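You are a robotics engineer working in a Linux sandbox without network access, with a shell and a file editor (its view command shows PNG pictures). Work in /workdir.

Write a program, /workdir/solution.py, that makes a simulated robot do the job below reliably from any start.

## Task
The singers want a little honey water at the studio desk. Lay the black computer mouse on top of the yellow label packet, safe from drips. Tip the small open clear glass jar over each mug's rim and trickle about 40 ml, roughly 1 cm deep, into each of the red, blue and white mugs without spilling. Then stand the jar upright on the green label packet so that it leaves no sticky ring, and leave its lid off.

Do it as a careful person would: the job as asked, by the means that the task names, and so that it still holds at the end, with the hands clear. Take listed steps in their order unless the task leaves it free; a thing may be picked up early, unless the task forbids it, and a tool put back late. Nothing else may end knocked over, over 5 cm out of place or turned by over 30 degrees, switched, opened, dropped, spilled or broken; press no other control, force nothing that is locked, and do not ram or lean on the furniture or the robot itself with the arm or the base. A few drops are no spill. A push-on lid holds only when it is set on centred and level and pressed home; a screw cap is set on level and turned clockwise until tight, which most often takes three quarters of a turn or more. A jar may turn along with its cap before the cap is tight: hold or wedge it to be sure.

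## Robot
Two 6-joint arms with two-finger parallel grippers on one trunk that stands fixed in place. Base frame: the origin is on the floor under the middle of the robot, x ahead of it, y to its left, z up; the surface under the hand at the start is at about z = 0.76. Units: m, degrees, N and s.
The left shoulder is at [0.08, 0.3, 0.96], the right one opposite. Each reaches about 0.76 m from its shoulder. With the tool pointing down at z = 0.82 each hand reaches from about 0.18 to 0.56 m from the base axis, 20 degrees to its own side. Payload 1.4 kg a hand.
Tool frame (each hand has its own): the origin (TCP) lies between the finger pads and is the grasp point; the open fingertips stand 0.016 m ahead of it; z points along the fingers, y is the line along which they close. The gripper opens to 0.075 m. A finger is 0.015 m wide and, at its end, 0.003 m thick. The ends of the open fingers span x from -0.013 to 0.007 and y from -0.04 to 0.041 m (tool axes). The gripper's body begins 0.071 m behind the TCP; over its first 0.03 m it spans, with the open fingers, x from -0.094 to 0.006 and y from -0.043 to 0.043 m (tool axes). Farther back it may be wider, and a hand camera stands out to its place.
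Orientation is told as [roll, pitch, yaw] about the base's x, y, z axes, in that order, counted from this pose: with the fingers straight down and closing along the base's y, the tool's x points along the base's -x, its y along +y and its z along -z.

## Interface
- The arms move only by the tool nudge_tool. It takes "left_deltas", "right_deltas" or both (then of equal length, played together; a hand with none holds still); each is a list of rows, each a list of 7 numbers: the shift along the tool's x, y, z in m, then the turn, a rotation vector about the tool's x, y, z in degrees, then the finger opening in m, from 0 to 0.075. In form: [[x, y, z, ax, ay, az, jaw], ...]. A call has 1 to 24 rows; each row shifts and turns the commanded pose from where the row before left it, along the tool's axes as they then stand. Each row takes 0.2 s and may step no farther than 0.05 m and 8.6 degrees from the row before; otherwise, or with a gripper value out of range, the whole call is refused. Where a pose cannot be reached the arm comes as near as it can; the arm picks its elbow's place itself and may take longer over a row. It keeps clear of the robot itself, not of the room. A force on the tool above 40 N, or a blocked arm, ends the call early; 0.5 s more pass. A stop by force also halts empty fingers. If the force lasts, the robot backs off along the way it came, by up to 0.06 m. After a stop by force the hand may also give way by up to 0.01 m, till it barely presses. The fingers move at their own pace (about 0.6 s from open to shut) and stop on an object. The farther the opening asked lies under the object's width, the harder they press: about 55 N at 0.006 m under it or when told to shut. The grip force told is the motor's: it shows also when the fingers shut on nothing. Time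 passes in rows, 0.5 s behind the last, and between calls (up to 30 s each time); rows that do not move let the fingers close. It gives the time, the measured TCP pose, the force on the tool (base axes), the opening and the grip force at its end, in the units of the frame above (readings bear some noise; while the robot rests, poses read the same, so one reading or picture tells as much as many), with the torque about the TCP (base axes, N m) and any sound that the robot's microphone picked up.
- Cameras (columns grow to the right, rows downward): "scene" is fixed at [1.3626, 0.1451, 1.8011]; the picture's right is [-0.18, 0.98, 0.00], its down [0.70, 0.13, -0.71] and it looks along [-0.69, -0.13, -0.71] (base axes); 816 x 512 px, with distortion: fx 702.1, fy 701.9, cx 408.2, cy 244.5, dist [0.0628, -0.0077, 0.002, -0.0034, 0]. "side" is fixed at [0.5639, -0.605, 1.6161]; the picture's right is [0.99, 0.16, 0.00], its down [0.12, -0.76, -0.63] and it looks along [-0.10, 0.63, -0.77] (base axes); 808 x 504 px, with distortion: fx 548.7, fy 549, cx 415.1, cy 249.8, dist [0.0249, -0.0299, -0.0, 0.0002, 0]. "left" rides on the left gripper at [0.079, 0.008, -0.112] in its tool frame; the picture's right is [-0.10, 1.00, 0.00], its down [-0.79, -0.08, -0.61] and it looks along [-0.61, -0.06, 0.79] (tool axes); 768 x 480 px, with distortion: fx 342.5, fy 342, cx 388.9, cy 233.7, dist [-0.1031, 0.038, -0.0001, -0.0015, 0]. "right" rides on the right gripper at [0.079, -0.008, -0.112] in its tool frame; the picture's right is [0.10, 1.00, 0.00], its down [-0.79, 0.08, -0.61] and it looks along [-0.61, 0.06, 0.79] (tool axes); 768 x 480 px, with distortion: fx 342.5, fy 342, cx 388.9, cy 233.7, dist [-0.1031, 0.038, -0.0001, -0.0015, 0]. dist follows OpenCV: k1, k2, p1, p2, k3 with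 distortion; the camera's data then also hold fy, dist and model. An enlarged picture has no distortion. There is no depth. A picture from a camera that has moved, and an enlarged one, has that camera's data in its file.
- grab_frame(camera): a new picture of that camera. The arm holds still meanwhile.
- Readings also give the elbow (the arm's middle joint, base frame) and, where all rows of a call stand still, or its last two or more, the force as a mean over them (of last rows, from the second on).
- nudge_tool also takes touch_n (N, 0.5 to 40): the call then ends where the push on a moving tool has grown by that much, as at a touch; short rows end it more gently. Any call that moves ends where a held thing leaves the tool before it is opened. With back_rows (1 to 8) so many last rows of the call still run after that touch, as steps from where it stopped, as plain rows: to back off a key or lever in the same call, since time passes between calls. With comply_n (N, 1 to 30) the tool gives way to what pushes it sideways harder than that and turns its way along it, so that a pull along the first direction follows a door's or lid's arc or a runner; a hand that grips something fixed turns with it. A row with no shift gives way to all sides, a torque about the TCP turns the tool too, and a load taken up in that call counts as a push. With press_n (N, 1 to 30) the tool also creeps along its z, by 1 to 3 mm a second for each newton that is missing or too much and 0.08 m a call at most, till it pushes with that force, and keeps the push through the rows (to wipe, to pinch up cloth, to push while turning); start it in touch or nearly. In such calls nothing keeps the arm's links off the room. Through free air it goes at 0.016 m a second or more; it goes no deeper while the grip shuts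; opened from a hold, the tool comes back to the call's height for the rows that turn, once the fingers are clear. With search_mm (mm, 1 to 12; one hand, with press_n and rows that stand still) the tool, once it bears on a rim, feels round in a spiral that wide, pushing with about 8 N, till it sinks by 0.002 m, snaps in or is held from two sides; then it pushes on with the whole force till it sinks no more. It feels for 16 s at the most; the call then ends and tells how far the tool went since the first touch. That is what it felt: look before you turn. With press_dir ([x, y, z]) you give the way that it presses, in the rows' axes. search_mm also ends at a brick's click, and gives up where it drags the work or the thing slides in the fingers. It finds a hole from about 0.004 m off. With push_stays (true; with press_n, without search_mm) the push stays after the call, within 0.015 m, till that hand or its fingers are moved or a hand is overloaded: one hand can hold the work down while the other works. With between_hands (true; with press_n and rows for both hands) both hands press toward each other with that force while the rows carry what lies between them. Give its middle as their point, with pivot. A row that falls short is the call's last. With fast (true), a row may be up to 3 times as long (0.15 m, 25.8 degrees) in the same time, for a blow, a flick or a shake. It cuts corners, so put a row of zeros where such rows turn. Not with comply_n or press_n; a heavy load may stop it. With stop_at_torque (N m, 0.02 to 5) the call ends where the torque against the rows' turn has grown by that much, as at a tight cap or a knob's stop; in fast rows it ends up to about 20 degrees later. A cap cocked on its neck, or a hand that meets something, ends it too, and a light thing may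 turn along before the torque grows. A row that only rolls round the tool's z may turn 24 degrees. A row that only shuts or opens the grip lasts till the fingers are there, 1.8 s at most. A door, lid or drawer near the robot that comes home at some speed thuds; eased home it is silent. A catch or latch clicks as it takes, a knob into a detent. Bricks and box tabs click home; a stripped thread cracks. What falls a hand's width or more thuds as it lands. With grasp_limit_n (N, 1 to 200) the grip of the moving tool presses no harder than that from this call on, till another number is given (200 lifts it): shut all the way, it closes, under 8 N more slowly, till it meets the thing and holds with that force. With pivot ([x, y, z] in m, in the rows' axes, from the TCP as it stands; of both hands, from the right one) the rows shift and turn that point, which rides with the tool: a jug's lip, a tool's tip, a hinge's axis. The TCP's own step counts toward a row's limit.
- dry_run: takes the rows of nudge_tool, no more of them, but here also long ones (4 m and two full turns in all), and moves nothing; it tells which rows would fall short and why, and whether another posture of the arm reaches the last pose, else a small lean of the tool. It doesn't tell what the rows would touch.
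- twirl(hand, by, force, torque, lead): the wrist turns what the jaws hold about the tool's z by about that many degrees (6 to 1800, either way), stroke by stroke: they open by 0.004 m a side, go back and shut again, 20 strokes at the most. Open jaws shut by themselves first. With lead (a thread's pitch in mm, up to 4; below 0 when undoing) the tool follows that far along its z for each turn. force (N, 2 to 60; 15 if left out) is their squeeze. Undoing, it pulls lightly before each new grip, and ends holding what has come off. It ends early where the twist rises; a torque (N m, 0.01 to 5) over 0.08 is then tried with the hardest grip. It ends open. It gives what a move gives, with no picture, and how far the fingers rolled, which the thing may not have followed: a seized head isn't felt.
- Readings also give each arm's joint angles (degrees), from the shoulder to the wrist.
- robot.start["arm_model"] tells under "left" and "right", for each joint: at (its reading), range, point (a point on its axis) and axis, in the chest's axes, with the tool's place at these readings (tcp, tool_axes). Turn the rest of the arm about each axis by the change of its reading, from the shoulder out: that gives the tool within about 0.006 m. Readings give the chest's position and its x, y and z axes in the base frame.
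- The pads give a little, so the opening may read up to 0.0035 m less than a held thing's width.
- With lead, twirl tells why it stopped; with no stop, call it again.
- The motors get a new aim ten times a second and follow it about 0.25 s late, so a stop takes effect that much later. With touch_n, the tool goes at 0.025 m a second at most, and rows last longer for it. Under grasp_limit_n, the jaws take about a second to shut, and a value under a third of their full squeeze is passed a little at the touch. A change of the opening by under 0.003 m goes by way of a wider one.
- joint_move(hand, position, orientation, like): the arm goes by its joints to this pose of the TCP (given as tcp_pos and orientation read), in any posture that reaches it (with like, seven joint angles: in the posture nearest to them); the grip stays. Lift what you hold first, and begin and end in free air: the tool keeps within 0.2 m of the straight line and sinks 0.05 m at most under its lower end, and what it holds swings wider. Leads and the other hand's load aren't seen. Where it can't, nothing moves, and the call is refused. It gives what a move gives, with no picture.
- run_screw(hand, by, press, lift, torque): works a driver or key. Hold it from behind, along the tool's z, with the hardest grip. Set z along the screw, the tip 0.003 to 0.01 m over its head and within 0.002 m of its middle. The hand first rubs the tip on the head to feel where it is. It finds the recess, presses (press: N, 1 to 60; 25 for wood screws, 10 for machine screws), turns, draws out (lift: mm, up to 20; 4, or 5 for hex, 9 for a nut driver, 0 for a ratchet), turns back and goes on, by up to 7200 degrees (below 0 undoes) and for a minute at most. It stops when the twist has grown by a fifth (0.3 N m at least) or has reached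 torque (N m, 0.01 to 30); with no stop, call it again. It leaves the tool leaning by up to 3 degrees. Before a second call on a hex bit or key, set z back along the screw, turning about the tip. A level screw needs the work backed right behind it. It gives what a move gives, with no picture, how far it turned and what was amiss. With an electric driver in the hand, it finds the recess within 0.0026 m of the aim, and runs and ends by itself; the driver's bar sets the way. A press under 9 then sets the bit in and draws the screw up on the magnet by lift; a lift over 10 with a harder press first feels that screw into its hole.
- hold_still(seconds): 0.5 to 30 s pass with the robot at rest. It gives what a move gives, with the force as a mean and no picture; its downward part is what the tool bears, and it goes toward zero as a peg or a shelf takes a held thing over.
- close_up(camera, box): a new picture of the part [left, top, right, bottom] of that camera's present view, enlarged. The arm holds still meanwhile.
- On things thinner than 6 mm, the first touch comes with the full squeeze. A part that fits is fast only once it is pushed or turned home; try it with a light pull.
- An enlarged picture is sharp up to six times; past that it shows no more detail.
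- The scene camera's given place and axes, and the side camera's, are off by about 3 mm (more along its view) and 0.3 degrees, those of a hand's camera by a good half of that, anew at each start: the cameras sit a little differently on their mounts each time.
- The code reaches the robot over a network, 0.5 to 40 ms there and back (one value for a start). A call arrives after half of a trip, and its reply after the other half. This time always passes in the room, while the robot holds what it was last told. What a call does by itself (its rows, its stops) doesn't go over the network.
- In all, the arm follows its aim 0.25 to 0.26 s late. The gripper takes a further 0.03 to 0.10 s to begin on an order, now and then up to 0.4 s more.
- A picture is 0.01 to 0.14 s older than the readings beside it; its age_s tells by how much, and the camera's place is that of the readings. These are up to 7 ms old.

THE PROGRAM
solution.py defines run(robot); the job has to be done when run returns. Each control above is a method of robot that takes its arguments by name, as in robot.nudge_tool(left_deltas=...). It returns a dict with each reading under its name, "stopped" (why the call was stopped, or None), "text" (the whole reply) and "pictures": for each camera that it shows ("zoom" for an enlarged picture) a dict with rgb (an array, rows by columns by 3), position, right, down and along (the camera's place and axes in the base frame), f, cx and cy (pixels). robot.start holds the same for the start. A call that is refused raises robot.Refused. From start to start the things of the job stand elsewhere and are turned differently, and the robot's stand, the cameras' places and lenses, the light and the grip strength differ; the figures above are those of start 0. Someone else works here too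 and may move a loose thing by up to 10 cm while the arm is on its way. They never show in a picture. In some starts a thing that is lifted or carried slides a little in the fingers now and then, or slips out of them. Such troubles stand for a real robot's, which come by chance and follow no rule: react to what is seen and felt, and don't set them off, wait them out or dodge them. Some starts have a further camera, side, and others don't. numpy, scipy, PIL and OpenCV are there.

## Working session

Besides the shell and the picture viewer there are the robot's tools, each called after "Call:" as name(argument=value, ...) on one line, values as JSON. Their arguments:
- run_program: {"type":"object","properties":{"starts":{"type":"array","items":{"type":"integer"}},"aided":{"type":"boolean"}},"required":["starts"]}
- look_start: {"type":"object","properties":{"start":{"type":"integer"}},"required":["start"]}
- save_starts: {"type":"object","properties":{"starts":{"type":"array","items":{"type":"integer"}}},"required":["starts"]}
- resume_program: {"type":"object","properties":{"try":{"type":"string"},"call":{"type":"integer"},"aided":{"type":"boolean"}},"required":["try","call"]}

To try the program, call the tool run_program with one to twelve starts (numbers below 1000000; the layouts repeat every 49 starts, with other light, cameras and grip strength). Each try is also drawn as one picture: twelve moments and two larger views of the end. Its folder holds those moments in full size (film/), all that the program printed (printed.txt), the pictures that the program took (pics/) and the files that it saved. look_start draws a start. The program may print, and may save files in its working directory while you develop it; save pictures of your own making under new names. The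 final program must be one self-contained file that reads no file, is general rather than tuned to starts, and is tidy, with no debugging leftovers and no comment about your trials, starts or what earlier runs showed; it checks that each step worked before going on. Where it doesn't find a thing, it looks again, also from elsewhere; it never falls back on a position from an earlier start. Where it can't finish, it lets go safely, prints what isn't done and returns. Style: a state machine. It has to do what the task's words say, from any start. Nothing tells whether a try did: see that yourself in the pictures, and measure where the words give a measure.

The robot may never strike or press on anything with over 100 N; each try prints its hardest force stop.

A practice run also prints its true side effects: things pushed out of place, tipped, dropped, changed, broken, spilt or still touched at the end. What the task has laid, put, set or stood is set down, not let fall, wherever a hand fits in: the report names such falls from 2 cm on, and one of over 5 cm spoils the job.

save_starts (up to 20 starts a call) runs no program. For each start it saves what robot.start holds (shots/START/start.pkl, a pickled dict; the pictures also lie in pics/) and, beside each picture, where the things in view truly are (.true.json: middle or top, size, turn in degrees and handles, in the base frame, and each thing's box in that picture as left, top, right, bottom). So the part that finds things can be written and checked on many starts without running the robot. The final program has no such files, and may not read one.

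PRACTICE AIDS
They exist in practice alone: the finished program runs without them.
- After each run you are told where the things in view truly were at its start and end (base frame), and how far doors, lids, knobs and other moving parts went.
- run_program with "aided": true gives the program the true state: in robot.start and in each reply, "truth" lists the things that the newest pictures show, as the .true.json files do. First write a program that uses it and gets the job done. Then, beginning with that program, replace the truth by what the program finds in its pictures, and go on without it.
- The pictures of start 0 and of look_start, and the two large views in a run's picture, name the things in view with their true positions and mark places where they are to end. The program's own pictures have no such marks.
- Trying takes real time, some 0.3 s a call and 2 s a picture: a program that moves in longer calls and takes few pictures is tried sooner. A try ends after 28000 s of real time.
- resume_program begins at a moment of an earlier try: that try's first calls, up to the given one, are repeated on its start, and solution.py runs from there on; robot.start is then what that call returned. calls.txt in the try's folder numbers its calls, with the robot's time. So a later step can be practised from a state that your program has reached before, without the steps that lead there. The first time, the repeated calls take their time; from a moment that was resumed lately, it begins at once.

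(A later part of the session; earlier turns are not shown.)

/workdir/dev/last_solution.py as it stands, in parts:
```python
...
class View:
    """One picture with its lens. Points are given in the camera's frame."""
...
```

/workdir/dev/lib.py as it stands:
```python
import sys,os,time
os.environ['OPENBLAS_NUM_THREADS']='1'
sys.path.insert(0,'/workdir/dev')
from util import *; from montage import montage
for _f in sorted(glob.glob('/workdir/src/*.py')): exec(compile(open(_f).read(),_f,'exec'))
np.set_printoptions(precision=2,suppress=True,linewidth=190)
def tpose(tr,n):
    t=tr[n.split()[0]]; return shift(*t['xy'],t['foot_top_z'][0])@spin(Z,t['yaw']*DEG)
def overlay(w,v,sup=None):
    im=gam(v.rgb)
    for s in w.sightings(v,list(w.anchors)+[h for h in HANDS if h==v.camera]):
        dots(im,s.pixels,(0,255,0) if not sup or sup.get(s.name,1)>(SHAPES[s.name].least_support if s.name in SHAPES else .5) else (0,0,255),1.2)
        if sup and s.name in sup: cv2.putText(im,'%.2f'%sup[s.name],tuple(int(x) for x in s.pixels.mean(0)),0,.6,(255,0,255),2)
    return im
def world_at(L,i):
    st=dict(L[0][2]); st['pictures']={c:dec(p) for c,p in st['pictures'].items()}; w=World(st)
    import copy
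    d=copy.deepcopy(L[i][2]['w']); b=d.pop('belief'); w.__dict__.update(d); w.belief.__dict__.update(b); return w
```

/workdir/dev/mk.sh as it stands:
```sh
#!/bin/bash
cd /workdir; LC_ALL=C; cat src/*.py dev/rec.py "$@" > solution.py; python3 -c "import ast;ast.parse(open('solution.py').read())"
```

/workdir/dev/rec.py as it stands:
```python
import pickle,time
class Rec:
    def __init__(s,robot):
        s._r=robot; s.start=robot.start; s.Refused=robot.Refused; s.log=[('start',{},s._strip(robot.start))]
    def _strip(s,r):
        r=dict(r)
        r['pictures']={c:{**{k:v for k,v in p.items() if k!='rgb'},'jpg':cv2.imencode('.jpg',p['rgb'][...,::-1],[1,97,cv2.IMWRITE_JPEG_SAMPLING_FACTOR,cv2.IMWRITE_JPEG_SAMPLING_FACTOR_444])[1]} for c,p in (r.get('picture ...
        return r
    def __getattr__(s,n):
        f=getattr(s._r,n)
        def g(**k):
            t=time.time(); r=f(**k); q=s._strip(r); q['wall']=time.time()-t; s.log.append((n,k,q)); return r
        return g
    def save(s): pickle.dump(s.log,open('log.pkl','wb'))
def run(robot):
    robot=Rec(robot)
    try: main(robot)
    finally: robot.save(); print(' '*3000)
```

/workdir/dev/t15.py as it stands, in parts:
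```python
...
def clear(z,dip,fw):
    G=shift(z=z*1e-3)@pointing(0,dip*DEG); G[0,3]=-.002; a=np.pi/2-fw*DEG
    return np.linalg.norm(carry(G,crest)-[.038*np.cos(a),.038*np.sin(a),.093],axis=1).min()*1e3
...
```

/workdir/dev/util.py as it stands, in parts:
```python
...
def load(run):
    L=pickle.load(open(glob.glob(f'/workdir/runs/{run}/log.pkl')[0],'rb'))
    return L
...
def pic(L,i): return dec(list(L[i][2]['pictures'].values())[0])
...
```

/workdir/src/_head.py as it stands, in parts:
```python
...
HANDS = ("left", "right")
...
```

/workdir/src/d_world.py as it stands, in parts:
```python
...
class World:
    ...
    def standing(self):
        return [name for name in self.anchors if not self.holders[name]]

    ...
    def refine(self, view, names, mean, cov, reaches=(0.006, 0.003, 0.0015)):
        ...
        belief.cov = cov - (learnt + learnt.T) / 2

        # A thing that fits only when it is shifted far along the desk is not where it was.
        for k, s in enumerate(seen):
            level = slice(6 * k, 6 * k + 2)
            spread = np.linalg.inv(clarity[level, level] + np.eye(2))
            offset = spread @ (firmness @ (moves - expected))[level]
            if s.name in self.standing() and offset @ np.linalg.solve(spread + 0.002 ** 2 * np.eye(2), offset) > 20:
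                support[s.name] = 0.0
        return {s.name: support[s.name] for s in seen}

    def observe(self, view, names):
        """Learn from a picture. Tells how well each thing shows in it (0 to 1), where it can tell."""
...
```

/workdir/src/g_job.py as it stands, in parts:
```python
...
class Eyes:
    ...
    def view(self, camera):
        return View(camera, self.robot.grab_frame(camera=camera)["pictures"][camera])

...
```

```bash
cd /workdir && ls; ls runs 2>/dev/null | tail -30; cat dev/v12.py; cat dev/util.py; cat dev/p.sh
```

```text
dev
out
pics
runs
shots
solution.py
src
src_bak012
start0
009_start147
009_start196
009_start245
009_start49
009_start98
010_start0
010_start147
010_start196
010_start245
010_start49
010_start98
011_start0
011_start2
011_start3
011_start7
012_start1
012_start12
012_start13
012_start15
012_start17
012_start19
012_start22
012_start28
012_start35
012_start49
012_start5
012_start8
013_start22
014_start35
015_start35
from lib import *
run=sys.argv[1]; L=load(run); ims=[]; idx=list(map(int,sys.argv[2:]))
for i in idx:
    w=world_at(L,i); v=View(L[i][1]['camera'],pic(L,i)); s=w.observe(v,w.standing()); ims.append(overlay(w,v,s))
montage(ims,'/workdir/out/m1.png',min(3,len(ims)) if len(ims)!=4 else 2,640,idx)
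import pickle,cv2,numpy as np,glob,json
def load(run):
    L=pickle.load(open(glob.glob(f'/workdir/runs/{run}/log.pkl')[0],'rb'))
    return L
def dec(p):
    p=dict(p); p['rgb']=cv2.imdecode(p['jpg'],1)[...,::-1].copy(); return p
def pic(L,i): return dec(list(L[i][2]['pictures'].values())[0])
def gam(rgb,g=.6): return np.ascontiguousarray((255*(rgb[...,::-1]/255.)**g).astype(np.uint8))
def poly(im,uv,col=(0,255,0),closed=True):
    uv=np.asarray(uv); 
    if np.all(np.isfinite(uv)) and np.abs(uv).max()<1e5: cv2.polylines(im,[np.round(uv*16).astype(np.int32)],closed,col,1,cv2.LINE_AA,4)
def dots(im,uv,col=(0,255,0),r=1):
    for u in uv:
        if np.all(np.isfinite(u)) and np.abs(u).max()<1e4: cv2.circle(im,(int(round(u[0]*16)),int(round(u[1]*16))),int(r*16),col,-1,cv2.LINE_AA,4)
def truth(s):
    T={}
    for f in sorted(glob.glob(f'/workdir/shots/{s}/pics/*.true.json'),key=lambda f:'scene' not in f):
        for t in json.load(open(f))['things']:
            if 'size' in t: T.setdefault((t['name'],tuple(t['centre'])),t)
    return named(list(T.values()))
def named(T):
    g=lambda n:[t for t in T if t['name']==n]
    o={'mouse':g('computer mouse')[0],'jar':g('honey jar')[0]}
    o.update(zip(['yellow','green'],g('label packet'))); o.update(zip(['red','blue','white'],g('mug')))
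    if g('lid'): o['lid']=g('lid')[0]
    for k,t in o.items():
        c=np.array(t['centre'][:2]); a=np.radians(t['yaw'])
        if k in('red','blue','white'): c=c-0.019*np.array([np.cos(a),np.sin(a)])
        t['xy']=c
    return o
#!/bin/bash
sed "s/'//g;s/array(//g;s/  */ /g;s/\. / /g;s/\[ /[/g;s/: /:/g" /workdir/runs/$1/printed.txt | grep -v '^ *$'
```

```bash
cd /workdir && cat > dev/t17.py <<'E'
from lib import *
import re
src=open('/workdir/src/d_world.py').read()
src=src.replace("                support[s.name] = 0.0\n","                HITS.append((s.name,round(support[s.name],2),np.round(offset*1000,1)))\n                support[s.name] = 0.0\n")
HITS=[]
exec(src)
for run in sys.argv[1:]:
    L=load(run); n=0; t0=time.time()
    for i,(f,k,r) in enumerate(L):
        if f=='grab_frame' and 'w' in r and k['camera'] in HANDS:
            w=world_at(L,i)
            for h in HANDS: w.weights.setdefault(h,0.)
            if not w.standing(): continue
            HITS.clear(); s=w.observe(View(k['camera'],pic(L,i)),w.standing()); n+=1
            z=[x for x in s if s[x]==0]
            if z: print(run,i,k['camera'],{a:round(b,2) for a,b in s.items()},[h for h in HITS if h[0] in z][-3:])
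    print(run,n,'views',round(time.time()-t0))
E
cd dev; (timeout 560 python3 t17.py 012_start1 012_start12 012_start13 012_start15 012_start17 012_start19 > ../out/a.txt 2>&1 &) ; timeout 560 python3 t17.py 012_start22 012_start28 012_start35 012_start49 012_start5 012_start8 > ../out/b.txt 2>&1; sleep 15; cat ../out/a.txt ../out/b.txt
```

```text
012_start22 164 views 137
012_start28 59 views 63
012_start35 71 views 45
012_start49 47 views 37
012_start5 47 views 33
012_start8 53 views 49
```

```bash
cd /workdir && sleep 20; cat out/a.txt; grep -h "not where\|TAKE:\|POUR:\|SET_DOWN:" runs/012_*/printed.txt | cut -c1-200
```

```text
012_start1 65 views 54
012_start12 53 views 41
012_start13 49 views 48
012_start15 188 views 135
012_start17 82 views 71
012_start19 73 views 48
POUR: the jar slid in the fingers
TAKE: not where it was: mouse
POUR: the jar slid in the fingers
SET_DOWN: stopped in row 8 (right hand): the held thing left the tool; the commanded pose is now the measured one
TAKE: stopped in row 9 (left hand): the held thing left the tool; the commanded pose is now the measured one
TAKE: not where it was: mouse
TAKE: stopped in row 10 (left hand): the held thing left the tool; the commanded pose is now the measured one
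TAKE: not where it was: third mug
TAKE: stopped in row 14 (left hand): the held thing left the tool; the commanded pose is now the measured one
TAKE: stopped in row 17 (left hand): the held thing left the tool; the commanded pose is now the measured one
POUR: stopped in row 2 (right hand): the arm was blocked; the commanded pose is now the measured one
TAKE: stopped in row 9 (left hand): the held thing left the tool; the commanded pose is now the measured one
TAKE: the fingers missed the mouse
```

```bash
cd /workdir && dev/mk.sh dev/j1.py
```

```text
(no output)
```

Call:
run_program(starts=[1,15,22,35,19,21,30,4,6,9,10,11], aided=true)

```text
start 1: the program ran to its end; ended at 231 s after 147 calls; force stops 0; side effects: none; picture: runs/016_start1/film.png
truly, at the start (base frame, m): computer mouse middle [0.592, 0.083, 0.777], turned 2.0 degrees; label packet middle [0.456, 0.094, 0.77], turned -158.0 degrees; honey jar middle [0.395, -0.093, 0.808], turned -176.0 degrees; mug middle [0.681, 0.067, 0.807], turned 92.0 degrees; mug middle [0.636, -0.228, 0.807], turned -179.0 degrees; mug middle [0.537, -0.332, 0.807], turned -12.0 degrees; label packet middle [0.594, -0.07, 0.77], turned -3.0 degrees; enter key middle [0.526, 0.444, 0.779], slid to -0.0 (shut 0.0, open 0.002); lid middle [0.65, -0.35, 0.767], turned -90.0 degrees; space key middle [0.493, 0.591, 0.779], slid to -0.0 (shut 0.0, open 0.002); computer keyboard middle [0.535, 0.58, 0.772], turned -90.0 degrees; keyboard g five key middle [0.754, 0.262, 0.8], turned to -0.0 degrees (shut 0.0, open 2.0); keyboard d five key middle [0.754, 0.337, 0.8], turned to -0.0 degrees (shut 0.0, open 2.0); keyboard a five key middle [0.754, 0.237, 0.8], turned to -0.0 degrees (shut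 0.0, open 2.0); keyboard f five key middle [0.763, 0.289, 0.8], turned to -0.0 degrees (shut 0.0, open 2.0); keyboard e five key middle [0.763, 0.31, 0.8], turned to -0.0 degrees (shut 0.0, open 2.0)
truly, at the end (base frame, m): computer mouse middle [0.464, 0.095, 0.797], turned 102.0 degrees; label packet middle [0.456, 0.094, 0.77], turned -158.0 degrees; honey jar middle [0.596, -0.068, 0.828], turned 179.0 degrees; mug middle [0.681, 0.067, 0.807], turned 92.0 degrees; mug middle [0.636, -0.228, 0.807], turned -179.0 degrees; mug middle [0.537, -0.332, 0.807], turned -12.0 degrees; label packet middle [0.594, -0.07, 0.77], turned -3.0 degrees; space key middle [0.493, 0.591, 0.779], slid to -0.0 (shut 0.0, open 0.002); computer keyboard middle [0.535, 0.58, 0.772], turned -90.0 degrees; enter key middle [0.526, 0.444, 0.779], slid to -0.0 (shut 0.0, open 0.002)
truly, parts that move: enter key slides from 0 (shut) to 2 (open) mm: -0 at the start, -0 to -0 on the way, -0 at the end; space key slides from 0 (shut) to 2 (open) mm: -0 at the start, -0 to -0 on the way, -0 at the end; keyboard g five key turns from 0 (shut) to 2 (open) degrees: -0 at the start, -0 to -0 on the way, -0 at the end; keyboard d five key turns from 0 (shut) to 2 (open) degrees: -0 at the start, -0 to -0 on the way, -0 at the end; keyboard a five key turns from 0 (shut) to 2 (open) degrees: -0 at the start, -0 to -0 on the way, -0 at the end; keyboard f five key turns from 0 (shut) to 2 (open) degrees: -0 at the start, -0 to -0 on the way, -0 at the end; keyboard e five key turns from 0 (shut) to 2 (open) degrees: -0 at the start, -0 to -0 on the way, -0 at the end; keyboard b five key turns from 0 (shut) to 2 (open) degrees: -0 at the start, -0 to -0 on the way, -0 at the end

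start 15: the program ran to its end; ended at 230 s after 162 calls; force stops 0; side effects: none; picture: runs/016_start15/film.png
truly, at the start (base frame, m): computer mouse middle [0.617, 0.277, 0.777], turned 8.0 degrees; label packet middle [0.433, 0.05, 0.77], turned 99.0 degrees; honey jar middle [0.575, 0.003, 0.808], turned 140.0 degrees; mug middle [0.773, -0.047, 0.807], turned -67.0 degrees; mug middle [0.774, -0.271, 0.807], turned -4.0 degrees; mug middle [0.574, -0.389, 0.807], turned -70.0 degrees; label packet middle [0.597, -0.214, 0.77], turned -78.0 degrees; enter key middle [0.576, 0.394, 0.779], slid to -0.0 (shut 0.0, open 0.002); space key middle [0.543, 0.541, 0.779], slid to -0.0 (shut 0.0, open 0.002); computer keyboard middle [0.585, 0.53, 0.772], turned -90.0 degrees; lid middle [0.7, -0.4, 0.767], turned -90.0 degrees; desk writing board middle [0.658, -0.203, 0.679], slid to 0.0 (shut 0.0, open 0.32); keyboard d five key middle [0.804, 0.287, 0.8], turned to -0.0 degrees (shut 0.0, open 2.0); keyboard a four key middle [0.804, 0.362, 0.8], turned to -0.0 degrees (shut 0.0, open 2.0); keyboard c five key middle [0.813, 0.314, 0.8], turned to -0.0 degrees (shut 0.0, open 2.0); keyboard g five key middle [0.804, 0.212, 0.8], turned to -0.0 degrees (shut 0.0, open 2.0)
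truly, at the end (base frame, m): computer mouse middle [0.433, 0.049, 0.797], turned 0.0 degrees; label packet middle [0.433, 0.05, 0.77], turned 99.0 degrees; honey jar middle [0.599, -0.213, 0.828], turned 60.0 degrees; mug middle [0.773, -0.047, 0.807], turned -67.0 degrees; mug middle [0.774, -0.271, 0.807], turned -4.0 degrees; mug middle [0.574, -0.389, 0.807], turned -70.0 degrees; label packet middle [0.597, -0.214, 0.77], turned -78.0 degrees; space key middle [0.543, 0.541, 0.779], slid to -0.0 (shut 0.0, open 0.002); computer keyboard middle [0.585, 0.53, 0.772], turned -90.0 degrees; enter key middle [0.576, 0.394, 0.779], slid to -0.0 (shut 0.0, open 0.002)
truly, parts that move: enter key slides from 0 (shut) to 2 (open) mm: -0 at the start, -0 to -0 on the way, -0 at the end; space key slides from 0 (shut) to 2 (open) mm: -0 at the start, -0 to -0 on the way, -0 at the end; desk writing board slides from 0 (shut) to 320 (open) mm: 0 at the start, 0 to 0 on the way, 0 at the end; keyboard d five key turns from 0 (shut) to 2 (open) degrees: -0 at the start, -0 to -0 on the way, -0 at the end; keyboard a four key turns from 0 (shut) to 2 (open) degrees: -0 at the start, -0 to -0 on the way, -0 at the end; keyboard c five key turns from 0 (shut) to 2 (open) degrees: -0 at the start, -0 to -0 on the way, -0 at the end; keyboard g five key turns from 0 (shut) to 2 (open) degrees: -0 at the start, -0 to -0 on the way, -0 at the end; keyboard b four key turns from 0 (shut) to 2 (open) degrees: -0 at the start, -0 to -0 on the way, -0 at the end

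start 22: the program ran to its end; ended at 242 s after 158 calls; force stops 0; side effects: none; picture: runs/016_start22/film.png
truly, at the start (base frame, m): computer mouse middle [0.444, 0.339, 0.777], turned -128.0 degrees; label packet middle [0.4, 0.121, 0.77], turned 153.0 degrees; honey jar middle [0.548, 0.118, 0.808], turned 59.0 degrees; mug middle [0.687, 0.114, 0.807], turned 153.0 degrees; mug middle [0.647, -0.123, 0.807], turned 104.0 degrees; mug middle [0.44, -0.288, 0.807], turned -159.0 degrees; label packet middle [0.59, -0.01, 0.77], turned 0.0 degrees; enter key middle [0.526, 0.494, 0.779], slid to -0.0 (shut 0.0, open 0.002); lid middle [0.65, -0.3, 0.767], turned -90.0 degrees; keyboard g five key middle [0.754, 0.312, 0.8], turned to -0.0 degrees (shut 0.0, open 2.0); keyboard a five key middle [0.754, 0.287, 0.8], turned to -0.0 degrees (shut 0.0, open 2.0); space key middle [0.493, 0.641, 0.779], slid to -0.0 (shut 0.0, open 0.002); keyboard f five key middle [0.763, 0.339, 0.8], turned to -0.0 degrees (shut 0.0, open 2.0); keyboard d five key middle [0.754, 0.387, 0.8], turned to -0.0 degrees (shut 0.0, open 2.0); keyboard b five key middle [0.763, 0.26, 0.8], turned to -0.0 degrees (shut 0.0, open 2.0); computer keyboard middle [0.535, 0.63, 0.772], turned -90.0 degrees
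truly, at the end (base frame, m): computer mouse middle [0.404, 0.12, 0.797], turned -118.0 degrees; label packet middle [0.402, 0.122, 0.77], turned 153.0 degrees; honey jar middle [0.59, -0.008, 0.828], turned 78.0 degrees; mug middle [0.687, 0.114, 0.807], turned 153.0 degrees; mug middle [0.647, -0.123, 0.807], turned 104.0 degrees; mug middle [0.44, -0.288, 0.807], turned -159.0 degrees; label packet middle [0.59, -0.01, 0.77], turned 0.0 degrees; space key middle [0.493, 0.641, 0.779], slid to -0.0 (shut 0.0, open 0.002); enter key middle [0.526, 0.494, 0.779], slid to -0.0 (shut 0.0, open 0.002); computer keyboard middle [0.535, 0.63, 0.772], turned -90.0 degrees
truly, parts that move: enter key slides from 0 (shut) to 2 (open) mm: -0 at the start, -0 to -0 on the way, -0 at the end; keyboard g five key turns from 0 (shut) to 2 (open) degrees: -0 at the start, -0 to -0 on the way, -0 at the end; keyboard a five key turns from 0 (shut) to 2 (open) degrees: -0 at the start, -0 to -0 on the way, -0 at the end; space key slides from 0 (shut) to 2 (open) mm: -0 at the start, -0 to -0 on the way, -0 at the end; keyboard f five key turns from 0 (shut) to 2 (open) degrees: -0 at the start, -0 to -0 on the way, -0 at the end; keyboard d five key turns from 0 (shut) to 2 (open) degrees: -0 at the start, -0 to -0 on the way, -0 at the end; keyboard b five key turns from 0 (shut) to 2 (open) degrees: -0 at the start, -0 to -0 on the way, -0 at the end; keyboard e five key turns from 0 (shut) to 2 (open) degrees: -0 at the start, -0 to -0 on the way, -0 at the end

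start 35: the program ran to its end; ended at 236 s after 150 calls; force stops 0; side effects: none; picture: runs/016_start35/film.png
truly, at the start (base frame, m): computer mouse middle [0.575, 0.281, 0.777], turned -10.0 degrees; label packet middle [0.401, 0.111, 0.77], turned -12.0 degrees; honey jar middle [0.458, -0.018, 0.808], turned -54.0 degrees; mug middle [0.712, 0.069, 0.807], turned -15.0 degrees; mug middle [0.633, -0.175, 0.807], turned 13.0 degrees; mug middle [0.444, -0.214, 0.807], turned 42.0 degrees; label packet middle [0.684, -0.057, 0.77], turned 165.0 degrees; enter key middle [0.526, 0.444, 0.779], slid to -0.0 (shut 0.0, open 0.002); lid middle [0.65, -0.35, 0.767], turned -90.0 degrees; space key middle [0.493, 0.591, 0.779], slid to -0.0 (shut 0.0, open 0.002); desk writing board middle [0.608, -0.153, 0.679], slid to 0.0 (shut 0.0, open 0.32); computer keyboard middle [0.535, 0.58, 0.772], turned -90.0 degrees; keyboard g five key middle [0.754, 0.262, 0.8], turned to -0.0 degrees (shut 0.0, open 2.0); keyboard d five key middle [0.754, 0.337, 0.8], turned to -0.0 degrees (shut 0.0, open 2.0); keyboard a five key middle [0.754, 0.237, 0.8], turned to -0.0 degrees (shut 0.0, open 2.0); keyboard f five key middle [0.763, 0.289, 0.8], turned to -0.0 degrees (shut 0.0, open 2.0)
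truly, at the end (base frame, m): computer mouse middle [0.416, 0.11, 0.797], turned -96.0 degrees; label packet middle [0.401, 0.115, 0.77], turned -12.0 degrees; honey jar middle [0.687, -0.06, 0.828], turned -105.0 degrees; mug middle [0.712, 0.069, 0.807], turned -15.0 degrees; mug middle [0.633, -0.175, 0.807], turned 13.0 degrees; mug middle [0.444, -0.214, 0.807], turned 42.0 degrees; label packet middle [0.684, -0.057, 0.77], turned 165.0 degrees; space key middle [0.493, 0.591, 0.779], slid to -0.0 (shut 0.0, open 0.002); computer keyboard middle [0.535, 0.58, 0.772], turned -90.0 degrees; enter key middle [0.526, 0.444, 0.779], slid to -0.0 (shut 0.0, open 0.002)
truly, parts that move: enter key slides from 0 (shut) to 2 (open) mm: -0 at the start, -0 to -0 on the way, -0 at the end; space key slides from 0 (shut) to 2 (open) mm: -0 at the start, -0 to -0 on the way, -0 at the end; desk writing board slides from 0 (shut) to 320 (open) mm: 0 at the start, 0 to 0 on the way, 0 at the end; keyboard g five key turns from 0 (shut) to 2 (open) degrees: -0 at the start, -0 to -0 on the way, -0 at the end; keyboard d five key turns from 0 (shut) to 2 (open) degrees: -0 at the start, -0 to -0 on the way, -0 at the end; keyboard a five key turns from 0 (shut) to 2 (open) degrees: -0 at the start, -0 to -0 on the way, -0 at the end; keyboard f five key turns from 0 (shut) to 2 (open) degrees: -0 at the start, -0 to -0 on the way, -0 at the end; keyboard e five key turns from 0 (shut) to 2 (open) degrees: -0 at the start, -0 to -0 on the way, -0 at the end

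start 19: the program ran to its end; ended at 237 s after 161 calls; force stops 0; side effects: none; picture: runs/016_start19/film.png
truly, at the start (base frame, m): computer mouse middle [0.677, 0.204, 0.777], turned -142.0 degrees; label packet middle [0.434, 0.02, 0.77], turned -88.0 degrees; honey jar middle [0.567, 0.052, 0.808], turned 92.0 degrees; mug middle [0.686, 0.082, 0.807], turned 178.0 degrees; mug middle [0.688, -0.245, 0.807], turned 154.0 degrees; mug middle [0.49, -0.301, 0.807], turned -160.0 degrees; label packet middle [0.64, -0.06, 0.77], turned 0.0 degrees; enter key middle [0.576, 0.444, 0.779], slid to -0.0 (shut 0.0, open 0.002); lid middle [0.7, -0.35, 0.767], turned -90.0 degrees; space key middle [0.543, 0.591, 0.779], slid to -0.0 (shut 0.0, open 0.002); computer keyboard middle [0.585, 0.58, 0.772], turned -90.0 degrees; desk writing board middle [0.658, -0.153, 0.679], slid to 0.0 (shut 0.0, open 0.32); keyboard g five key middle [0.804, 0.262, 0.8], turned to -0.0 degrees (shut 0.0, open 2.0); keyboard d five key middle [0.804, 0.337, 0.8], turned to -0.0 degrees (shut 0.0, open 2.0); keyboard a five key middle [0.804, 0.237, 0.8], turned to -0.0 degrees (shut 0.0, open 2.0); keyboard f five key middle [0.813, 0.289, 0.8], turned to -0.0 degrees (shut 0.0, open 2.0)
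truly, at the end (base frame, m): computer mouse middle [0.434, 0.023, 0.797], turned -178.0 degrees; label packet middle [0.433, 0.021, 0.77], turned -87.0 degrees; honey jar middle [0.637, -0.062, 0.828], turned 89.0 degrees; mug middle [0.686, 0.082, 0.807], turned 178.0 degrees; mug middle [0.688, -0.245, 0.807], turned 154.0 degrees; mug middle [0.49, -0.301, 0.807], turned -160.0 degrees; label packet middle [0.64, -0.06, 0.77], turned 0.0 degrees; space key middle [0.543, 0.591, 0.779], slid to -0.0 (shut 0.0, open 0.002); enter key middle [0.576, 0.444, 0.779], slid to -0.0 (shut 0.0, open 0.002); computer keyboard middle [0.585, 0.58, 0.772], turned -90.0 degrees
truly, parts that move: enter key slides from 0 (shut) to 2 (open) mm: -0 at the start, -0 to -0 on the way, -0 at the end; space key slides from 0 (shut) to 2 (open) mm: -0 at the start, -0 to -0 on the way, -0 at the end; desk writing board slides from 0 (shut) to 320 (open) mm: 0 at the start, 0 to 0 on the way, 0 at the end; keyboard g five key turns from 0 (shut) to 2 (open) degrees: -0 at the start, -0 to -0 on the way, -0 at the end; keyboard d five key turns from 0 (shut) to 2 (open) degrees: -0 at the start, -0 to -0 on the way, -0 at the end; keyboard a five key turns from 0 (shut) to 2 (open) degrees: -0 at the start, -0 to -0 on the way, -0 at the end; keyboard f five key turns from 0 (shut) to 2 (open) degrees: -0 at the start, -0 to -0 on the way, -0 at the end; keyboard b five key turns from 0 (shut) to 2 (open) degrees: -0 at the start, -0 to -0 on the way, -0 at the end

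start 21: the program ran to its end; ended at 224 s after 145 calls; force stops 0; side effects: none; picture: runs/016_start21/film.png
truly, at the start (base frame, m): computer mouse middle [0.659, 0.288, 0.777], turned 117.0 degrees; label packet middle [0.509, 0.13, 0.77], turned 174.0 degrees; honey jar middle [0.569, -0.022, 0.808], turned -67.0 degrees; mug middle [0.662, 0.101, 0.807], turned -31.0 degrees; mug middle [0.776, -0.16, 0.807], turned -46.0 degrees; mug middle [0.532, -0.246, 0.807], turned -109.0 degrees; label packet middle [0.698, -0.02, 0.77], turned 177.0 degrees; enter key middle [0.576, 0.494, 0.779], slid to -0.0 (shut 0.0, open 0.002); lid middle [0.7, -0.3, 0.767], turned -90.0 degrees; space key middle [0.543, 0.641, 0.779], slid to -0.0 (shut 0.0, open 0.002); desk writing board middle [0.658, -0.103, 0.679], slid to 0.0 (shut 0.0, open 0.32); computer keyboard middle [0.585, 0.63, 0.772], turned -90.0 degrees; keyboard g five key middle [0.804, 0.312, 0.8], turned to -0.0 degrees (shut 0.0, open 2.0); keyboard a five key middle [0.804, 0.287, 0.8], turned to -0.0 degrees (shut 0.0, open 2.0); keyboard d five key middle [0.804, 0.387, 0.8], turned to -0.0 degrees (shut 0.0, open 2.0); keyboard f five key middle [0.813, 0.339, 0.8], turned to -0.0 degrees (shut 0.0, open 2.0)
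truly, at the end (base frame, m): computer mouse middle [0.518, 0.128, 0.797], turned 85.0 degrees; label packet middle [0.509, 0.13, 0.77], turned 174.0 degrees; honey jar middle [0.698, -0.019, 0.828], turned -91.0 degrees; mug middle [0.662, 0.101, 0.807], turned -31.0 degrees; mug middle [0.776, -0.16, 0.807], turned -46.0 degrees; mug middle [0.532, -0.246, 0.807], turned -109.0 degrees; label packet middle [0.698, -0.02, 0.77], turned 177.0 degrees; space key middle [0.543, 0.641, 0.779], slid to -0.0 (shut 0.0, open 0.002); enter key middle [0.576, 0.494, 0.779], slid to -0.0 (shut 0.0, open 0.002); computer keyboard middle [0.585, 0.63, 0.772], turned -90.0 degrees
truly, parts that move: enter key slides from 0 (shut) to 2 (open) mm: -0 at the start, -0 to -0 on the way, -0 at the end; space key slides from 0 (shut) to 2 (open) mm: -0 at the start, -0 to -0 on the way, -0 at the end; desk writing board slides from 0 (shut) to 320 (open) mm: 0 at the start, 0 to 0 on the way, 0 at the end; keyboard g five key turns from 0 (shut) to 2 (open) degrees: -0 at the start, -0 to -0 on the way, -0 at the end; keyboard a five key turns from 0 (shut) to 2 (open) degrees: -0 at the start, -0 to -0 on the way, -0 at the end; keyboard d five key turns from 0 (shut) to 2 (open) degrees: -0 at the start, -0 to -0 on the way, -0 at the end; keyboard f five key turns from 0 (shut) to 2 (open) degrees: -0 at the start, -0 to -0 on the way, -0 at the end; keyboard b five key turns from 0 (shut) to 2 (open) degrees: -0 at the start, -0 to -0 on the way, -0 at the end

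start 30: the program ran to its end; ended at 229 s after 146 calls; force stops 0; side effects: none; picture: runs/016_start30/film.png
truly, at the start (base frame, m): computer mouse middle [0.619, 0.228, 0.777], turned 21.0 degrees; label packet middle [0.453, 0.106, 0.77], turned 152.0 degrees; honey jar middle [0.405, -0.109, 0.808], turned -135.0 degrees; mug middle [0.615, 0.063, 0.807], turned 15.0 degrees; mug middle [0.624, -0.222, 0.807], turned -165.0 degrees; mug middle [0.515, -0.346, 0.807], turned 13.0 degrees; label packet middle [0.613, -0.064, 0.77], turned 22.0 degrees; enter key middle [0.526, 0.444, 0.779], slid to -0.0 (shut 0.0, open 0.002); lid middle [0.65, -0.35, 0.767], turned -90.0 degrees; space key middle [0.493, 0.591, 0.779], slid to -0.0 (shut 0.0, open 0.002); computer keyboard middle [0.535, 0.58, 0.772], turned -90.0 degrees; keyboard d five key middle [0.754, 0.337, 0.8], turned to -0.0 degrees (shut 0.0, open 2.0); keyboard g five key middle [0.754, 0.262, 0.8], turned to -0.0 degrees (shut 0.0, open 2.0); keyboard a five key middle [0.754, 0.237, 0.8], turned to -0.0 degrees (shut 0.0, open 2.0); keyboard e five key middle [0.763, 0.31, 0.8], turned to -0.0 degrees (shut 0.0, open 2.0); keyboard f five key middle [0.763, 0.289, 0.8], turned to -0.0 degrees (shut 0.0, open 2.0)
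truly, at the end (base frame, m): computer mouse middle [0.462, 0.101, 0.797], turned 62.0 degrees; label packet middle [0.453, 0.106, 0.77], turned 152.0 degrees; honey jar middle [0.611, -0.062, 0.828], turned -178.0 degrees; mug middle [0.615, 0.063, 0.807], turned 15.0 degrees; mug middle [0.624, -0.222, 0.807], turned -165.0 degrees; mug middle [0.515, -0.346, 0.807], turned 13.0 degrees; label packet middle [0.613, -0.064, 0.77], turned 22.0 degrees; space key middle [0.493, 0.591, 0.779], slid to -0.0 (shut 0.0, open 0.002); computer keyboard middle [0.535, 0.58, 0.772], turned -90.0 degrees; enter key middle [0.526, 0.444, 0.779], slid to -0.0 (shut 0.0, open 0.002)
truly, parts that move: enter key slides from 0 (shut) to 2 (open) mm: -0 at the start, -0 to -0 on the way, -0 at the end; space key slides from 0 (shut) to 2 (open) mm: -0 at the start, -0 to -0 on the way, -0 at the end; keyboard d five key turns from 0 (shut) to 2 (open) degrees: -0 at the start, -0 to -0 on the way, -0 at the end; keyboard g five key turns from 0 (shut) to 2 (open) degrees: -0 at the start, -0 to -0 on the way, -0 at the end; keyboard a five key turns from 0 (shut) to 2 (open) degrees: -0 at the start, -0 to -0 on the way, -0 at the end; keyboard e five key turns from 0 (shut) to 2 (open) degrees: -0 at the start, -0 to -0 on the way, -0 at the end; keyboard f five key turns from 0 (shut) to 2 (open) degrees: -0 at the start, -0 to -0 on the way, -0 at the end; keyboard b five key turns from 0 (shut) to 2 (open) degrees: -0 at the start, -0 to -0 on the way, -0 at the end

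start 4: the program ran to its end; ended at 289 s after 192 calls; force stops 0; side effects: none; picture: runs/016_start4/film.png
truly, at the start (base frame, m): computer mouse middle [0.555, 0.306, 0.777], turned -104.0 degrees; label packet middle [0.383, 0.116, 0.77], turned -16.0 degrees; honey jar middle [0.405, -0.05, 0.808], turned -115.0 degrees; mug middle [0.601, 0.129, 0.807], turned -166.0 degrees; mug middle [0.541, -0.138, 0.807], turned 105.0 degrees; mug middle [0.473, -0.291, 0.807], turned -2.0 degrees; label packet middle [0.599, -0.012, 0.77], turned -8.0 degrees; enter key middle [0.476, 0.494, 0.779], slid to -0.0 (shut 0.0, open 0.002); space key middle [0.443, 0.641, 0.779], slid to -0.0 (shut 0.0, open 0.002); computer keyboard middle [0.485, 0.63, 0.772], turned -90.0 degrees; lid middle [0.6, -0.3, 0.767], turned -90.0 degrees; keyboard d four key middle [0.704, 0.562, 0.8], turned to -0.0 degrees (shut 0.0, open 2.0); keyboard g four key middle [0.704, 0.487, 0.8], turned to -0.0 degrees (shut 0.0, open 2.0); keyboard a four key middle [0.704, 0.462, 0.8], turned to -0.0 degrees (shut 0.0, open 2.0); keyboard e four key middle [0.713, 0.535, 0.8], turned to -0.0 degrees (shut 0.0, open 2.0); keyboard f four key middle [0.713, 0.514, 0.8], turned to -0.0 degrees (shut 0.0, open 2.0)
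truly, at the end (base frame, m): computer mouse middle [0.387, 0.118, 0.797], turned -107.0 degrees; label packet middle [0.386, 0.118, 0.77], turned -16.0 degrees; honey jar middle [0.595, -0.01, 0.828], turned -174.0 degrees; mug middle [0.601, 0.129, 0.807], turned -166.0 degrees; mug middle [0.541, -0.138, 0.807], turned 105.0 degrees; mug middle [0.473, -0.291, 0.807], turned -2.0 degrees; label packet middle [0.599, -0.012, 0.77], turned -8.0 degrees; space key middle [0.443, 0.641, 0.779], slid to -0.0 (shut 0.0, open 0.002); enter key middle [0.476, 0.494, 0.779], slid to -0.0 (shut 0.0, open 0.002); computer keyboard middle [0.485, 0.63, 0.772], turned -90.0 degrees
truly, parts that move: enter key slides from 0 (shut) to 2 (open) mm: -0 at the start, -0 to -0 on the way, -0 at the end; space key slides from 0 (shut) to 2 (open) mm: -0 at the start, -0 to -0 on the way, -0 at the end; keyboard d four key turns from 0 (shut) to 2 (open) degrees: -0 at the start, -0 to -0 on the way, -0 at the end; keyboard g four key turns from 0 (shut) to 2 (open) degrees: -0 at the start, -0 to -0 on the way, -0 at the end; keyboard a four key turns from 0 (shut) to 2 (open) degrees: -0 at the start, -0 to -0 on the way, -0 at the end; keyboard e four key turns from 0 (shut) to 2 (open) degrees: -0 at the start, -0 to -0 on the way, -0 at the end; keyboard f four key turns from 0 (shut) to 2 (open) degrees: -0 at the start, -0 to -0 on the way, -0 at the end; keyboard g five key turns from 0 (shut) to 2 (open) degrees: -0 at the start, -0 to -0 on the way, -0 at the end

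start 6: the program ran to its end; ended at 228 s after 147 calls; force stops 0; side effects: none; picture: runs/016_start6/film.png
truly, at the start (base frame, m): computer mouse middle [0.534, 0.209, 0.777], turned 113.0 degrees; label packet middle [0.384, 0.069, 0.77], turned -93.0 degrees; honey jar middle [0.447, -0.091, 0.808], turned 162.0 degrees; mug middle [0.713, 0.062, 0.807], turned 93.0 degrees; mug middle [0.601, -0.141, 0.807], turned -85.0 degrees; mug middle [0.409, -0.264, 0.807], turned 71.0 degrees; label packet middle [0.582, 0.041, 0.77], turned -99.0 degrees; enter key middle [0.526, 0.444, 0.779], slid to -0.0 (shut 0.0, open 0.002); lid middle [0.65, -0.35, 0.767], turned -90.0 degrees; space key middle [0.493, 0.591, 0.779], slid to -0.0 (shut 0.0, open 0.002); computer keyboard middle [0.535, 0.58, 0.772], turned -90.0 degrees; keyboard d five key middle [0.754, 0.337, 0.8], turned to -0.0 degrees (shut 0.0, open 2.0); keyboard g five key middle [0.754, 0.262, 0.8], turned to -0.0 degrees (shut 0.0, open 2.0); keyboard a five key middle [0.754, 0.237, 0.8], turned to -0.0 degrees (shut 0.0, open 2.0); keyboard e five key middle [0.763, 0.31, 0.8], turned to -0.0 degrees (shut 0.0, open 2.0); keyboard f five key middle [0.763, 0.289, 0.8], turned to -0.0 degrees (shut 0.0, open 2.0)
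truly, at the end (base frame, m): computer mouse middle [0.384, 0.067, 0.797], turned -4.0 degrees; label packet middle [0.384, 0.069, 0.77], turned -93.0 degrees; honey jar middle [0.582, 0.044, 0.828], turned 120.0 degrees; mug middle [0.713, 0.062, 0.807], turned 93.0 degrees; mug middle [0.601, -0.141, 0.807], turned -85.0 degrees; mug middle [0.409, -0.264, 0.807], turned 71.0 degrees; label packet middle [0.582, 0.041, 0.77], turned -99.0 degrees; space key middle [0.493, 0.591, 0.779], slid to -0.0 (shut 0.0, open 0.002); computer keyboard middle [0.535, 0.58, 0.772], turned -90.0 degrees; enter key middle [0.526, 0.444, 0.779], slid to -0.0 (shut 0.0, open 0.002)
truly, parts that move: enter key slides from 0 (shut) to 2 (open) mm: -0 at the start, -0 to -0 on the way, -0 at the end; space key slides from 0 (shut) to 2 (open) mm: -0 at the start, -0 to -0 on the way, -0 at the end; keyboard d five key turns from 0 (shut) to 2 (open) degrees: -0 at the start, -0 to -0 on the way, -0 at the end; keyboard g five key turns from 0 (shut) to 2 (open) degrees: -0 at the start, -0 to -0 on the way, -0 at the end; keyboard a five key turns from 0 (shut) to 2 (open) degrees: -0 at the start, -0 to -0 on the way, -0 at the end; keyboard e five key turns from 0 (shut) to 2 (open) degrees: -0 at the start, -0 to -0 on the way, -0 at the end; keyboard f five key turns from 0 (shut) to 2 (open) degrees: -0 at the start, -0 to -0 on the way, -0 at the end; keyboard b five key turns from 0 (shut) to 2 (open) degrees: -0 at the start, -0 to -0 on the way, -0 at the end

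start 9: the program ran to its end; ended at 295 s after 200 calls; force stops 1, the hardest at 40 N; side effects: none; picture: runs/016_start9/film.png
truly, at the start (base frame, m): computer mouse middle [0.481, 0.286, 0.777], turned -87.0 degrees; label packet middle [0.402, 0.138, 0.77], turned 168.0 degrees; honey jar middle [0.449, -0.027, 0.808], turned -139.0 degrees; mug middle [0.559, 0.12, 0.807], turned -63.0 degrees; mug middle [0.678, -0.123, 0.807], turned -32.0 degrees; mug middle [0.375, -0.154, 0.807], turned 166.0 degrees; label packet middle [0.551, -0.105, 0.77], turned -84.0 degrees; enter key middle [0.476, 0.494, 0.779], slid to -0.0 (shut 0.0, open 0.002); lid middle [0.6, -0.3, 0.767], turned -90.0 degrees; keyboard g five key middle [0.704, 0.312, 0.8], turned to -0.0 degrees (shut 0.0, open 2.0); keyboard a five key middle [0.704, 0.287, 0.8], turned to -0.0 degrees (shut 0.0, open 2.0); keyboard f five key middle [0.713, 0.339, 0.8], turned to -0.0 degrees (shut 0.0, open 2.0); keyboard b five key middle [0.713, 0.26, 0.8], turned to -0.0 degrees (shut 0.0, open 2.0); keyboard d five key middle [0.704, 0.387, 0.8], turned to -0.0 degrees (shut 0.0, open 2.0); keyboard e five key middle [0.713, 0.36, 0.8], turned to -0.0 degrees (shut 0.0, open 2.0); keyboard c six key middle [0.718, 0.237, 0.8], turned to -0.0 degrees (shut 0.0, open 2.0)
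truly, at the end (base frame, m): computer mouse middle [0.402, 0.14, 0.797], turned -103.0 degrees; label packet middle [0.405, 0.14, 0.77], turned 167.0 degrees; honey jar middle [0.552, -0.102, 0.828], turned 178.0 degrees; mug middle [0.559, 0.12, 0.807], turned -63.0 degrees; mug middle [0.678, -0.123, 0.807], turned -32.0 degrees; mug middle [0.375, -0.154, 0.807], turned 166.0 degrees; label packet middle [0.551, -0.105, 0.77], turned -84.0 degrees; space key middle [0.443, 0.641, 0.779], slid to -0.0 (shut 0.0, open 0.002); enter key middle [0.476, 0.494, 0.779], slid to -0.0 (shut 0.0, open 0.002); computer keyboard middle [0.485, 0.63, 0.772], turned -90.0 degrees
truly, parts that move: enter key slides from 0 (shut) to 2 (open) mm: -0 at the start, -0 to -0 on the way, -0 at the end; keyboard g five key turns from 0 (shut) to 2 (open) degrees: -0 at the start, -0 to -0 on the way, -0 at the end; keyboard a five key turns from 0 (shut) to 2 (open) degrees: -0 at the start, -0 to -0 on the way, -0 at the end; keyboard f five key turns from 0 (shut) to 2 (open) degrees: -0 at the start, -0 to -0 on the way, -0 at the end; keyboard b five key turns from 0 (shut) to 2 (open) degrees: -0 at the start, -0 to -0 on the way, -0 at the end; keyboard d five key turns from 0 (shut) to 2 (open) degrees: -0 at the start, -0 to -0 on the way, -0 at the end; keyboard e five key turns from 0 (shut) to 2 (open) degrees: -0 at the start, -0 to -0 on the way, -0 at the end; keyboard c six key turns from 0 (shut) to 2 (open) degrees: -0 at the start, -0 to -0 on the way, -0 at the end

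start 10: the program ran to its end; ended at 223 s after 146 calls; force stops 0; side effects: none; picture: runs/016_start10/film.png
truly, at the start (base frame, m): computer mouse middle [0.546, 0.238, 0.777], turned -128.0 degrees; label packet middle [0.469, 0.089, 0.77], turned 178.0 degrees; honey jar middle [0.412, -0.064, 0.808], turned 24.0 degrees; mug middle [0.714, 0.049, 0.807], turned 85.0 degrees; mug middle [0.638, -0.175, 0.807], turned 10.0 degrees; mug middle [0.398, -0.289, 0.807], turned -175.0 degrees; label packet middle [0.588, 0.046, 0.77], turned 95.0 degrees; enter key middle [0.526, 0.444, 0.779], slid to -0.0 (shut 0.0, open 0.002); lid middle [0.65, -0.35, 0.767], turned -90.0 degrees; space key middle [0.493, 0.591, 0.779], slid to -0.0 (shut 0.0, open 0.002); computer keyboard middle [0.535, 0.58, 0.772], turned -90.0 degrees; keyboard g five key middle [0.754, 0.262, 0.8], turned to -0.0 degrees (shut 0.0, open 2.0); keyboard d five key middle [0.754, 0.337, 0.8], turned to -0.0 degrees (shut 0.0, open 2.0); keyboard a five key middle [0.754, 0.237, 0.8], turned to -0.0 degrees (shut 0.0, open 2.0); keyboard f five key middle [0.763, 0.289, 0.8], turned to -0.0 degrees (shut 0.0, open 2.0); keyboard e five key middle [0.763, 0.31, 0.8], turned to -0.0 degrees (shut 0.0, open 2.0)
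truly, at the end (base frame, m): computer mouse middle [0.471, 0.088, 0.797], turned -93.0 degrees; label packet middle [0.469, 0.089, 0.77], turned 178.0 degrees; honey jar middle [0.59, 0.046, 0.828], turned 13.0 degrees; mug middle [0.714, 0.049, 0.807], turned 85.0 degrees; mug middle [0.638, -0.175, 0.807], turned 10.0 degrees; mug middle [0.398, -0.289, 0.807], turned -175.0 degrees; label packet middle [0.588, 0.046, 0.77], turned 95.0 degrees; space key middle [0.493, 0.591, 0.779], slid to -0.0 (shut 0.0, open 0.002); computer keyboard middle [0.535, 0.58, 0.772], turned -90.0 degrees; enter key middle [0.526, 0.444, 0.779], slid to -0.0 (shut 0.0, open 0.002)
truly, parts that move: enter key slides from 0 (shut) to 2 (open) mm: -0 at the start, -0 to -0 on the way, -0 at the end; space key slides from 0 (shut) to 2 (open) mm: -0 at the start, -0 to -0 on the way, -0 at the end; keyboard g five key turns from 0 (shut) to 2 (open) degrees: -0 at the start, -0 to -0 on the way, -0 at the end; keyboard d five key turns from 0 (shut) to 2 (open) degrees: -0 at the start, -0 to -0 on the way, -0 at the end; keyboard a five key turns from 0 (shut) to 2 (open) degrees: -0 at the start, -0 to -0 on the way, -0 at the end; keyboard f five key turns from 0 (shut) to 2 (open) degrees: -0 at the start, -0 to -0 on the way, -0 at the end; keyboard e five key turns from 0 (shut) to 2 (open) degrees: -0 at the start, -0 to -0 on the way, -0 at the end; keyboard b five key turns from 0 (shut) to 2 (open) degrees: -0 at the start, -0 to -0 on the way, -0 at the end

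start 11: the program ran to its end; ended at 235 s after 147 calls; force stops 0; side effects: none; picture: runs/016_start11/film.png
truly, at the start (base frame, m): computer mouse middle [0.476, 0.218, 0.777], turned -66.0 degrees; label packet middle [0.358, 0.067, 0.77], turned 43.0 degrees; honey jar middle [0.336, -0.111, 0.808], turned -132.0 degrees; mug middle [0.547, 0.057, 0.807], turned 164.0 degrees; mug middle [0.615, -0.245, 0.807], turned 15.0 degrees; mug middle [0.439, -0.268, 0.807], turned -142.0 degrees; label packet middle [0.573, -0.063, 0.77], turned 23.0 degrees; enter key middle [0.476, 0.444, 0.779], slid to -0.0 (shut 0.0, open 0.002); lid middle [0.6, -0.35, 0.767], turned -90.0 degrees; space key middle [0.443, 0.591, 0.779], slid to -0.0 (shut 0.0, open 0.002); computer keyboard middle [0.485, 0.58, 0.772], turned -90.0 degrees; keyboard d five key middle [0.704, 0.337, 0.8], turned to -0.0 degrees (shut 0.0, open 2.0); keyboard g five key middle [0.704, 0.262, 0.8], turned to -0.0 degrees (shut 0.0, open 2.0); keyboard a five key middle [0.704, 0.237, 0.8], turned to -0.0 degrees (shut 0.0, open 2.0); keyboard e five key middle [0.713, 0.31, 0.8], turned to -0.0 degrees (shut 0.0, open 2.0); keyboard f five key middle [0.713, 0.289, 0.8], turned to -0.0 degrees (shut 0.0, open 2.0)
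truly, at the end (base frame, m): computer mouse middle [0.359, 0.069, 0.797], turned 132.0 degrees; label packet middle [0.358, 0.067, 0.77], turned 43.0 degrees; honey jar middle [0.573, -0.063, 0.828], turned 162.0 degrees; mug middle [0.547, 0.057, 0.807], turned 164.0 degrees; mug middle [0.615, -0.245, 0.807], turned 15.0 degrees; mug middle [0.439, -0.268, 0.807], turned -142.0 degrees; label packet middle [0.573, -0.063, 0.77], turned 23.0 degrees; space key middle [0.443, 0.591, 0.779], slid to -0.0 (shut 0.0, open 0.002); computer keyboard middle [0.485, 0.58, 0.772], turned -90.0 degrees; enter key middle [0.476, 0.444, 0.779], slid to -0.0 (shut 0.0, open 0.002); lid middle [0.6, -0.35, 0.767], turned -90.0 degrees
truly, parts that move: enter key slides from 0 (shut) to 2 (open) mm: -0 at the start, -0 to -0 on the way, -0 at the end; space key slides from 0 (shut) to 2 (open) mm: -0 at the start, -0 to -0 on the way, -0 at the end; keyboard d five key turns from 0 (shut) to 2 (open) degrees: -0 at the start, -0 to -0 on the way, -0 at the end; keyboard g five key turns from 0 (shut) to 2 (open) degrees: -0 at the start, -0 to -0 on the way, -0 at the end; keyboard a five key turns from 0 (shut) to 2 (open) degrees: -0 at the start, -0 to -0 on the way, -0 at the end; keyboard e five key turns from 0 (shut) to 2 (open) degrees: -0 at the start, -0 to -0 on the way, -0 at the end; keyboard f five key turns from 0 (shut) to 2 (open) degrees: -0 at the start, -0 to -0 on the way, -0 at the end; keyboard b five key turns from 0 (shut) to 2 (open) degrees: -0 at the start, -0 to -0 on the way, -0 at the end
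```

```bash
cd /workdir; grep -H "^[A-Z_]*: \|Not done\|The job\|slide .* True\|plan " runs/016_*/printed.txt | sed 's/runs.016_//;s/.printed.txt//' | cut -c1-170
```

```text
start1:plan mouse 4.7 left [40.  0.  6.]
start1:plan jar 0.7 right 46 3 True
start1:The job is done.
start10:plan mouse 2.5 left [75.  0.  0.]
start10:plan jar 5.6 right 46 3 True
start10:  91 slide right True [ 0.1  0.1 50.4] dip 28.8  lean 1.5 true 2 [ 2.4 -1.9  0.1]
start10:The job is done.
start11:plan mouse 2.5 left [75.  0.  0.]
start11:plan jar 0.2 right 46 3 True
start11:  92 slide scene True [-1.8 -4.5 44.4] dip 34.0  lean 4.7 true 6 [-2.  -3.3  4.2]
start11:  93 slide right True [-2.  -4.9 49.1] dip 34.0  lean 4.7 true 6 [-1.2 -2.9 -0.4]
start11:  122 slide scene True [-2.  -4.9 49.1] dip 38.6  lean 4.6 true 5 [-2.4 -4.1  0.1]
start11:The job is done.
start15:plan mouse 6.9 left [40.  0. 12.]
start15:plan jar 12.5 right 52 3 True
start15:  105 slide scene True [-2.9 -1.8 50.6] dip 30.6  lean 6.8 true 6 [1.1 4.8 7.6]
start15:  106 slide right True [ 0.1  0.  53.6] dip 30.6  lean 6.8 true 6 [-1.4  2.8  4.2]
start15:  136 slide scene True [ 0.1  0.  53.6] dip 37.1  lean 6.8 true 7 [-8.1  4.  -0.8]
start15:The job is done.
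start19:plan mouse 4.0 left [40.  0.  0.]
start19:plan jar 10.8 right 52 3 True
start19:  85 slide right True [-3.  -5.3 50.7] dip 24.8  lean 1.2 true 1 [1.  7.2 1.9]
start19:  95 slide right True [-1.5 -2.7 50.6] dip 24.8  lean 52.1 true 53 [2.4 5.1 2.1]
start19:  99 slide scene True [-1.5 -2.7 50.6] dip 29.1  lean 4.5 true 1 [2.4 5.1 2.5]
start19:The job is done.
start21:plan mouse 3.2 left [50.  0.  0.]
start21:plan jar 2.9 right 52 3 True
start21:  115 slide right True [ 0.7  0.4 54.9] dip 24.6  lean 67.9 true 67 [-3.6 -3.1 -0.9]
start21:The job is done.
start22:plan mouse 2.5 left [75.  0.  0.]
start22:plan jar 5.9 left 46 3 True
start22:  78 slide left True [-3.4  2.1 47.7] dip 29.3  lean 1.0 true 0 [-1.7  6.7 -3.1]
start22:  97 slide left True [-0.3  0.2 47. ] dip 29.3  lean 0.7 true 1 [-1.8  1.6 -3. ]
start22:  125 slide side True [-0.3  0.2 47. ] dip 36.6  lean 65.8 true 65 [ 0.5  1.2 -1.4]
start22:  145 slide left True [ 0.5 -0.3 50.7] dip 36.6  lean 0.8 true 3 [-1.4  3.4 -1.2]
start22:The job is done.
start30:plan mouse 3.8 left [40.  0.  0.]
start30:plan jar 0.0 right 46 3 True
start30:The job is done.
start35:plan mouse 4.5 left [55.  0. -6.]
start35:plan jar 6.6 right 52 3 True
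start35:  93 slide right True [-0.6 -0.4 55.6] dip 24.7  lean 0.8 true 2 [ 1.1 -2.8 -3. ]
start35:The job is done.
start4:plan mouse 2.5 left [75.  0.  0.]
start4:plan jar 0.7 right 46 3 True
start4:TAKE: stopped in row 8 (right hand): the held thing left the tool; the commanded pose is now the measured one
start4:plan jar 0.9 right 46 3 True
start4:The job is done.
start6:plan mouse 2.5 left [75.  0.  0.]
start6:plan jar 2.1 left 46 3 True
start6:The job is done.
start9:plan mouse 2.5 left [75.  0.  0.]
start9:TAKE: stopped in row 1 (left hand): the force on the tool passed its limit at 40 N (the readings are from after the stop); the commanded pose is now the measured o
start9:plan mouse 3.4 left [70.  0.  0.]
start9:plan jar 0.1 right 46 3 True
start9:  140 slide right True [ 0.9  0.1 47.1] dip 28.7  lean 0.4 true 4 [12.6  3.9 -3. ]
start9:  149 slide scene True [ 0.9  0.1 47.1] dip 33.4  lean 59.0 true 59 [13.2 -0.7 -1.1]
start9:  187 slide right True [ 4.   0.6 47.9] dip 33.4  lean 0.5 true 1 [ 9.2 -2.4 -0.9]
start9:The job is done.
```

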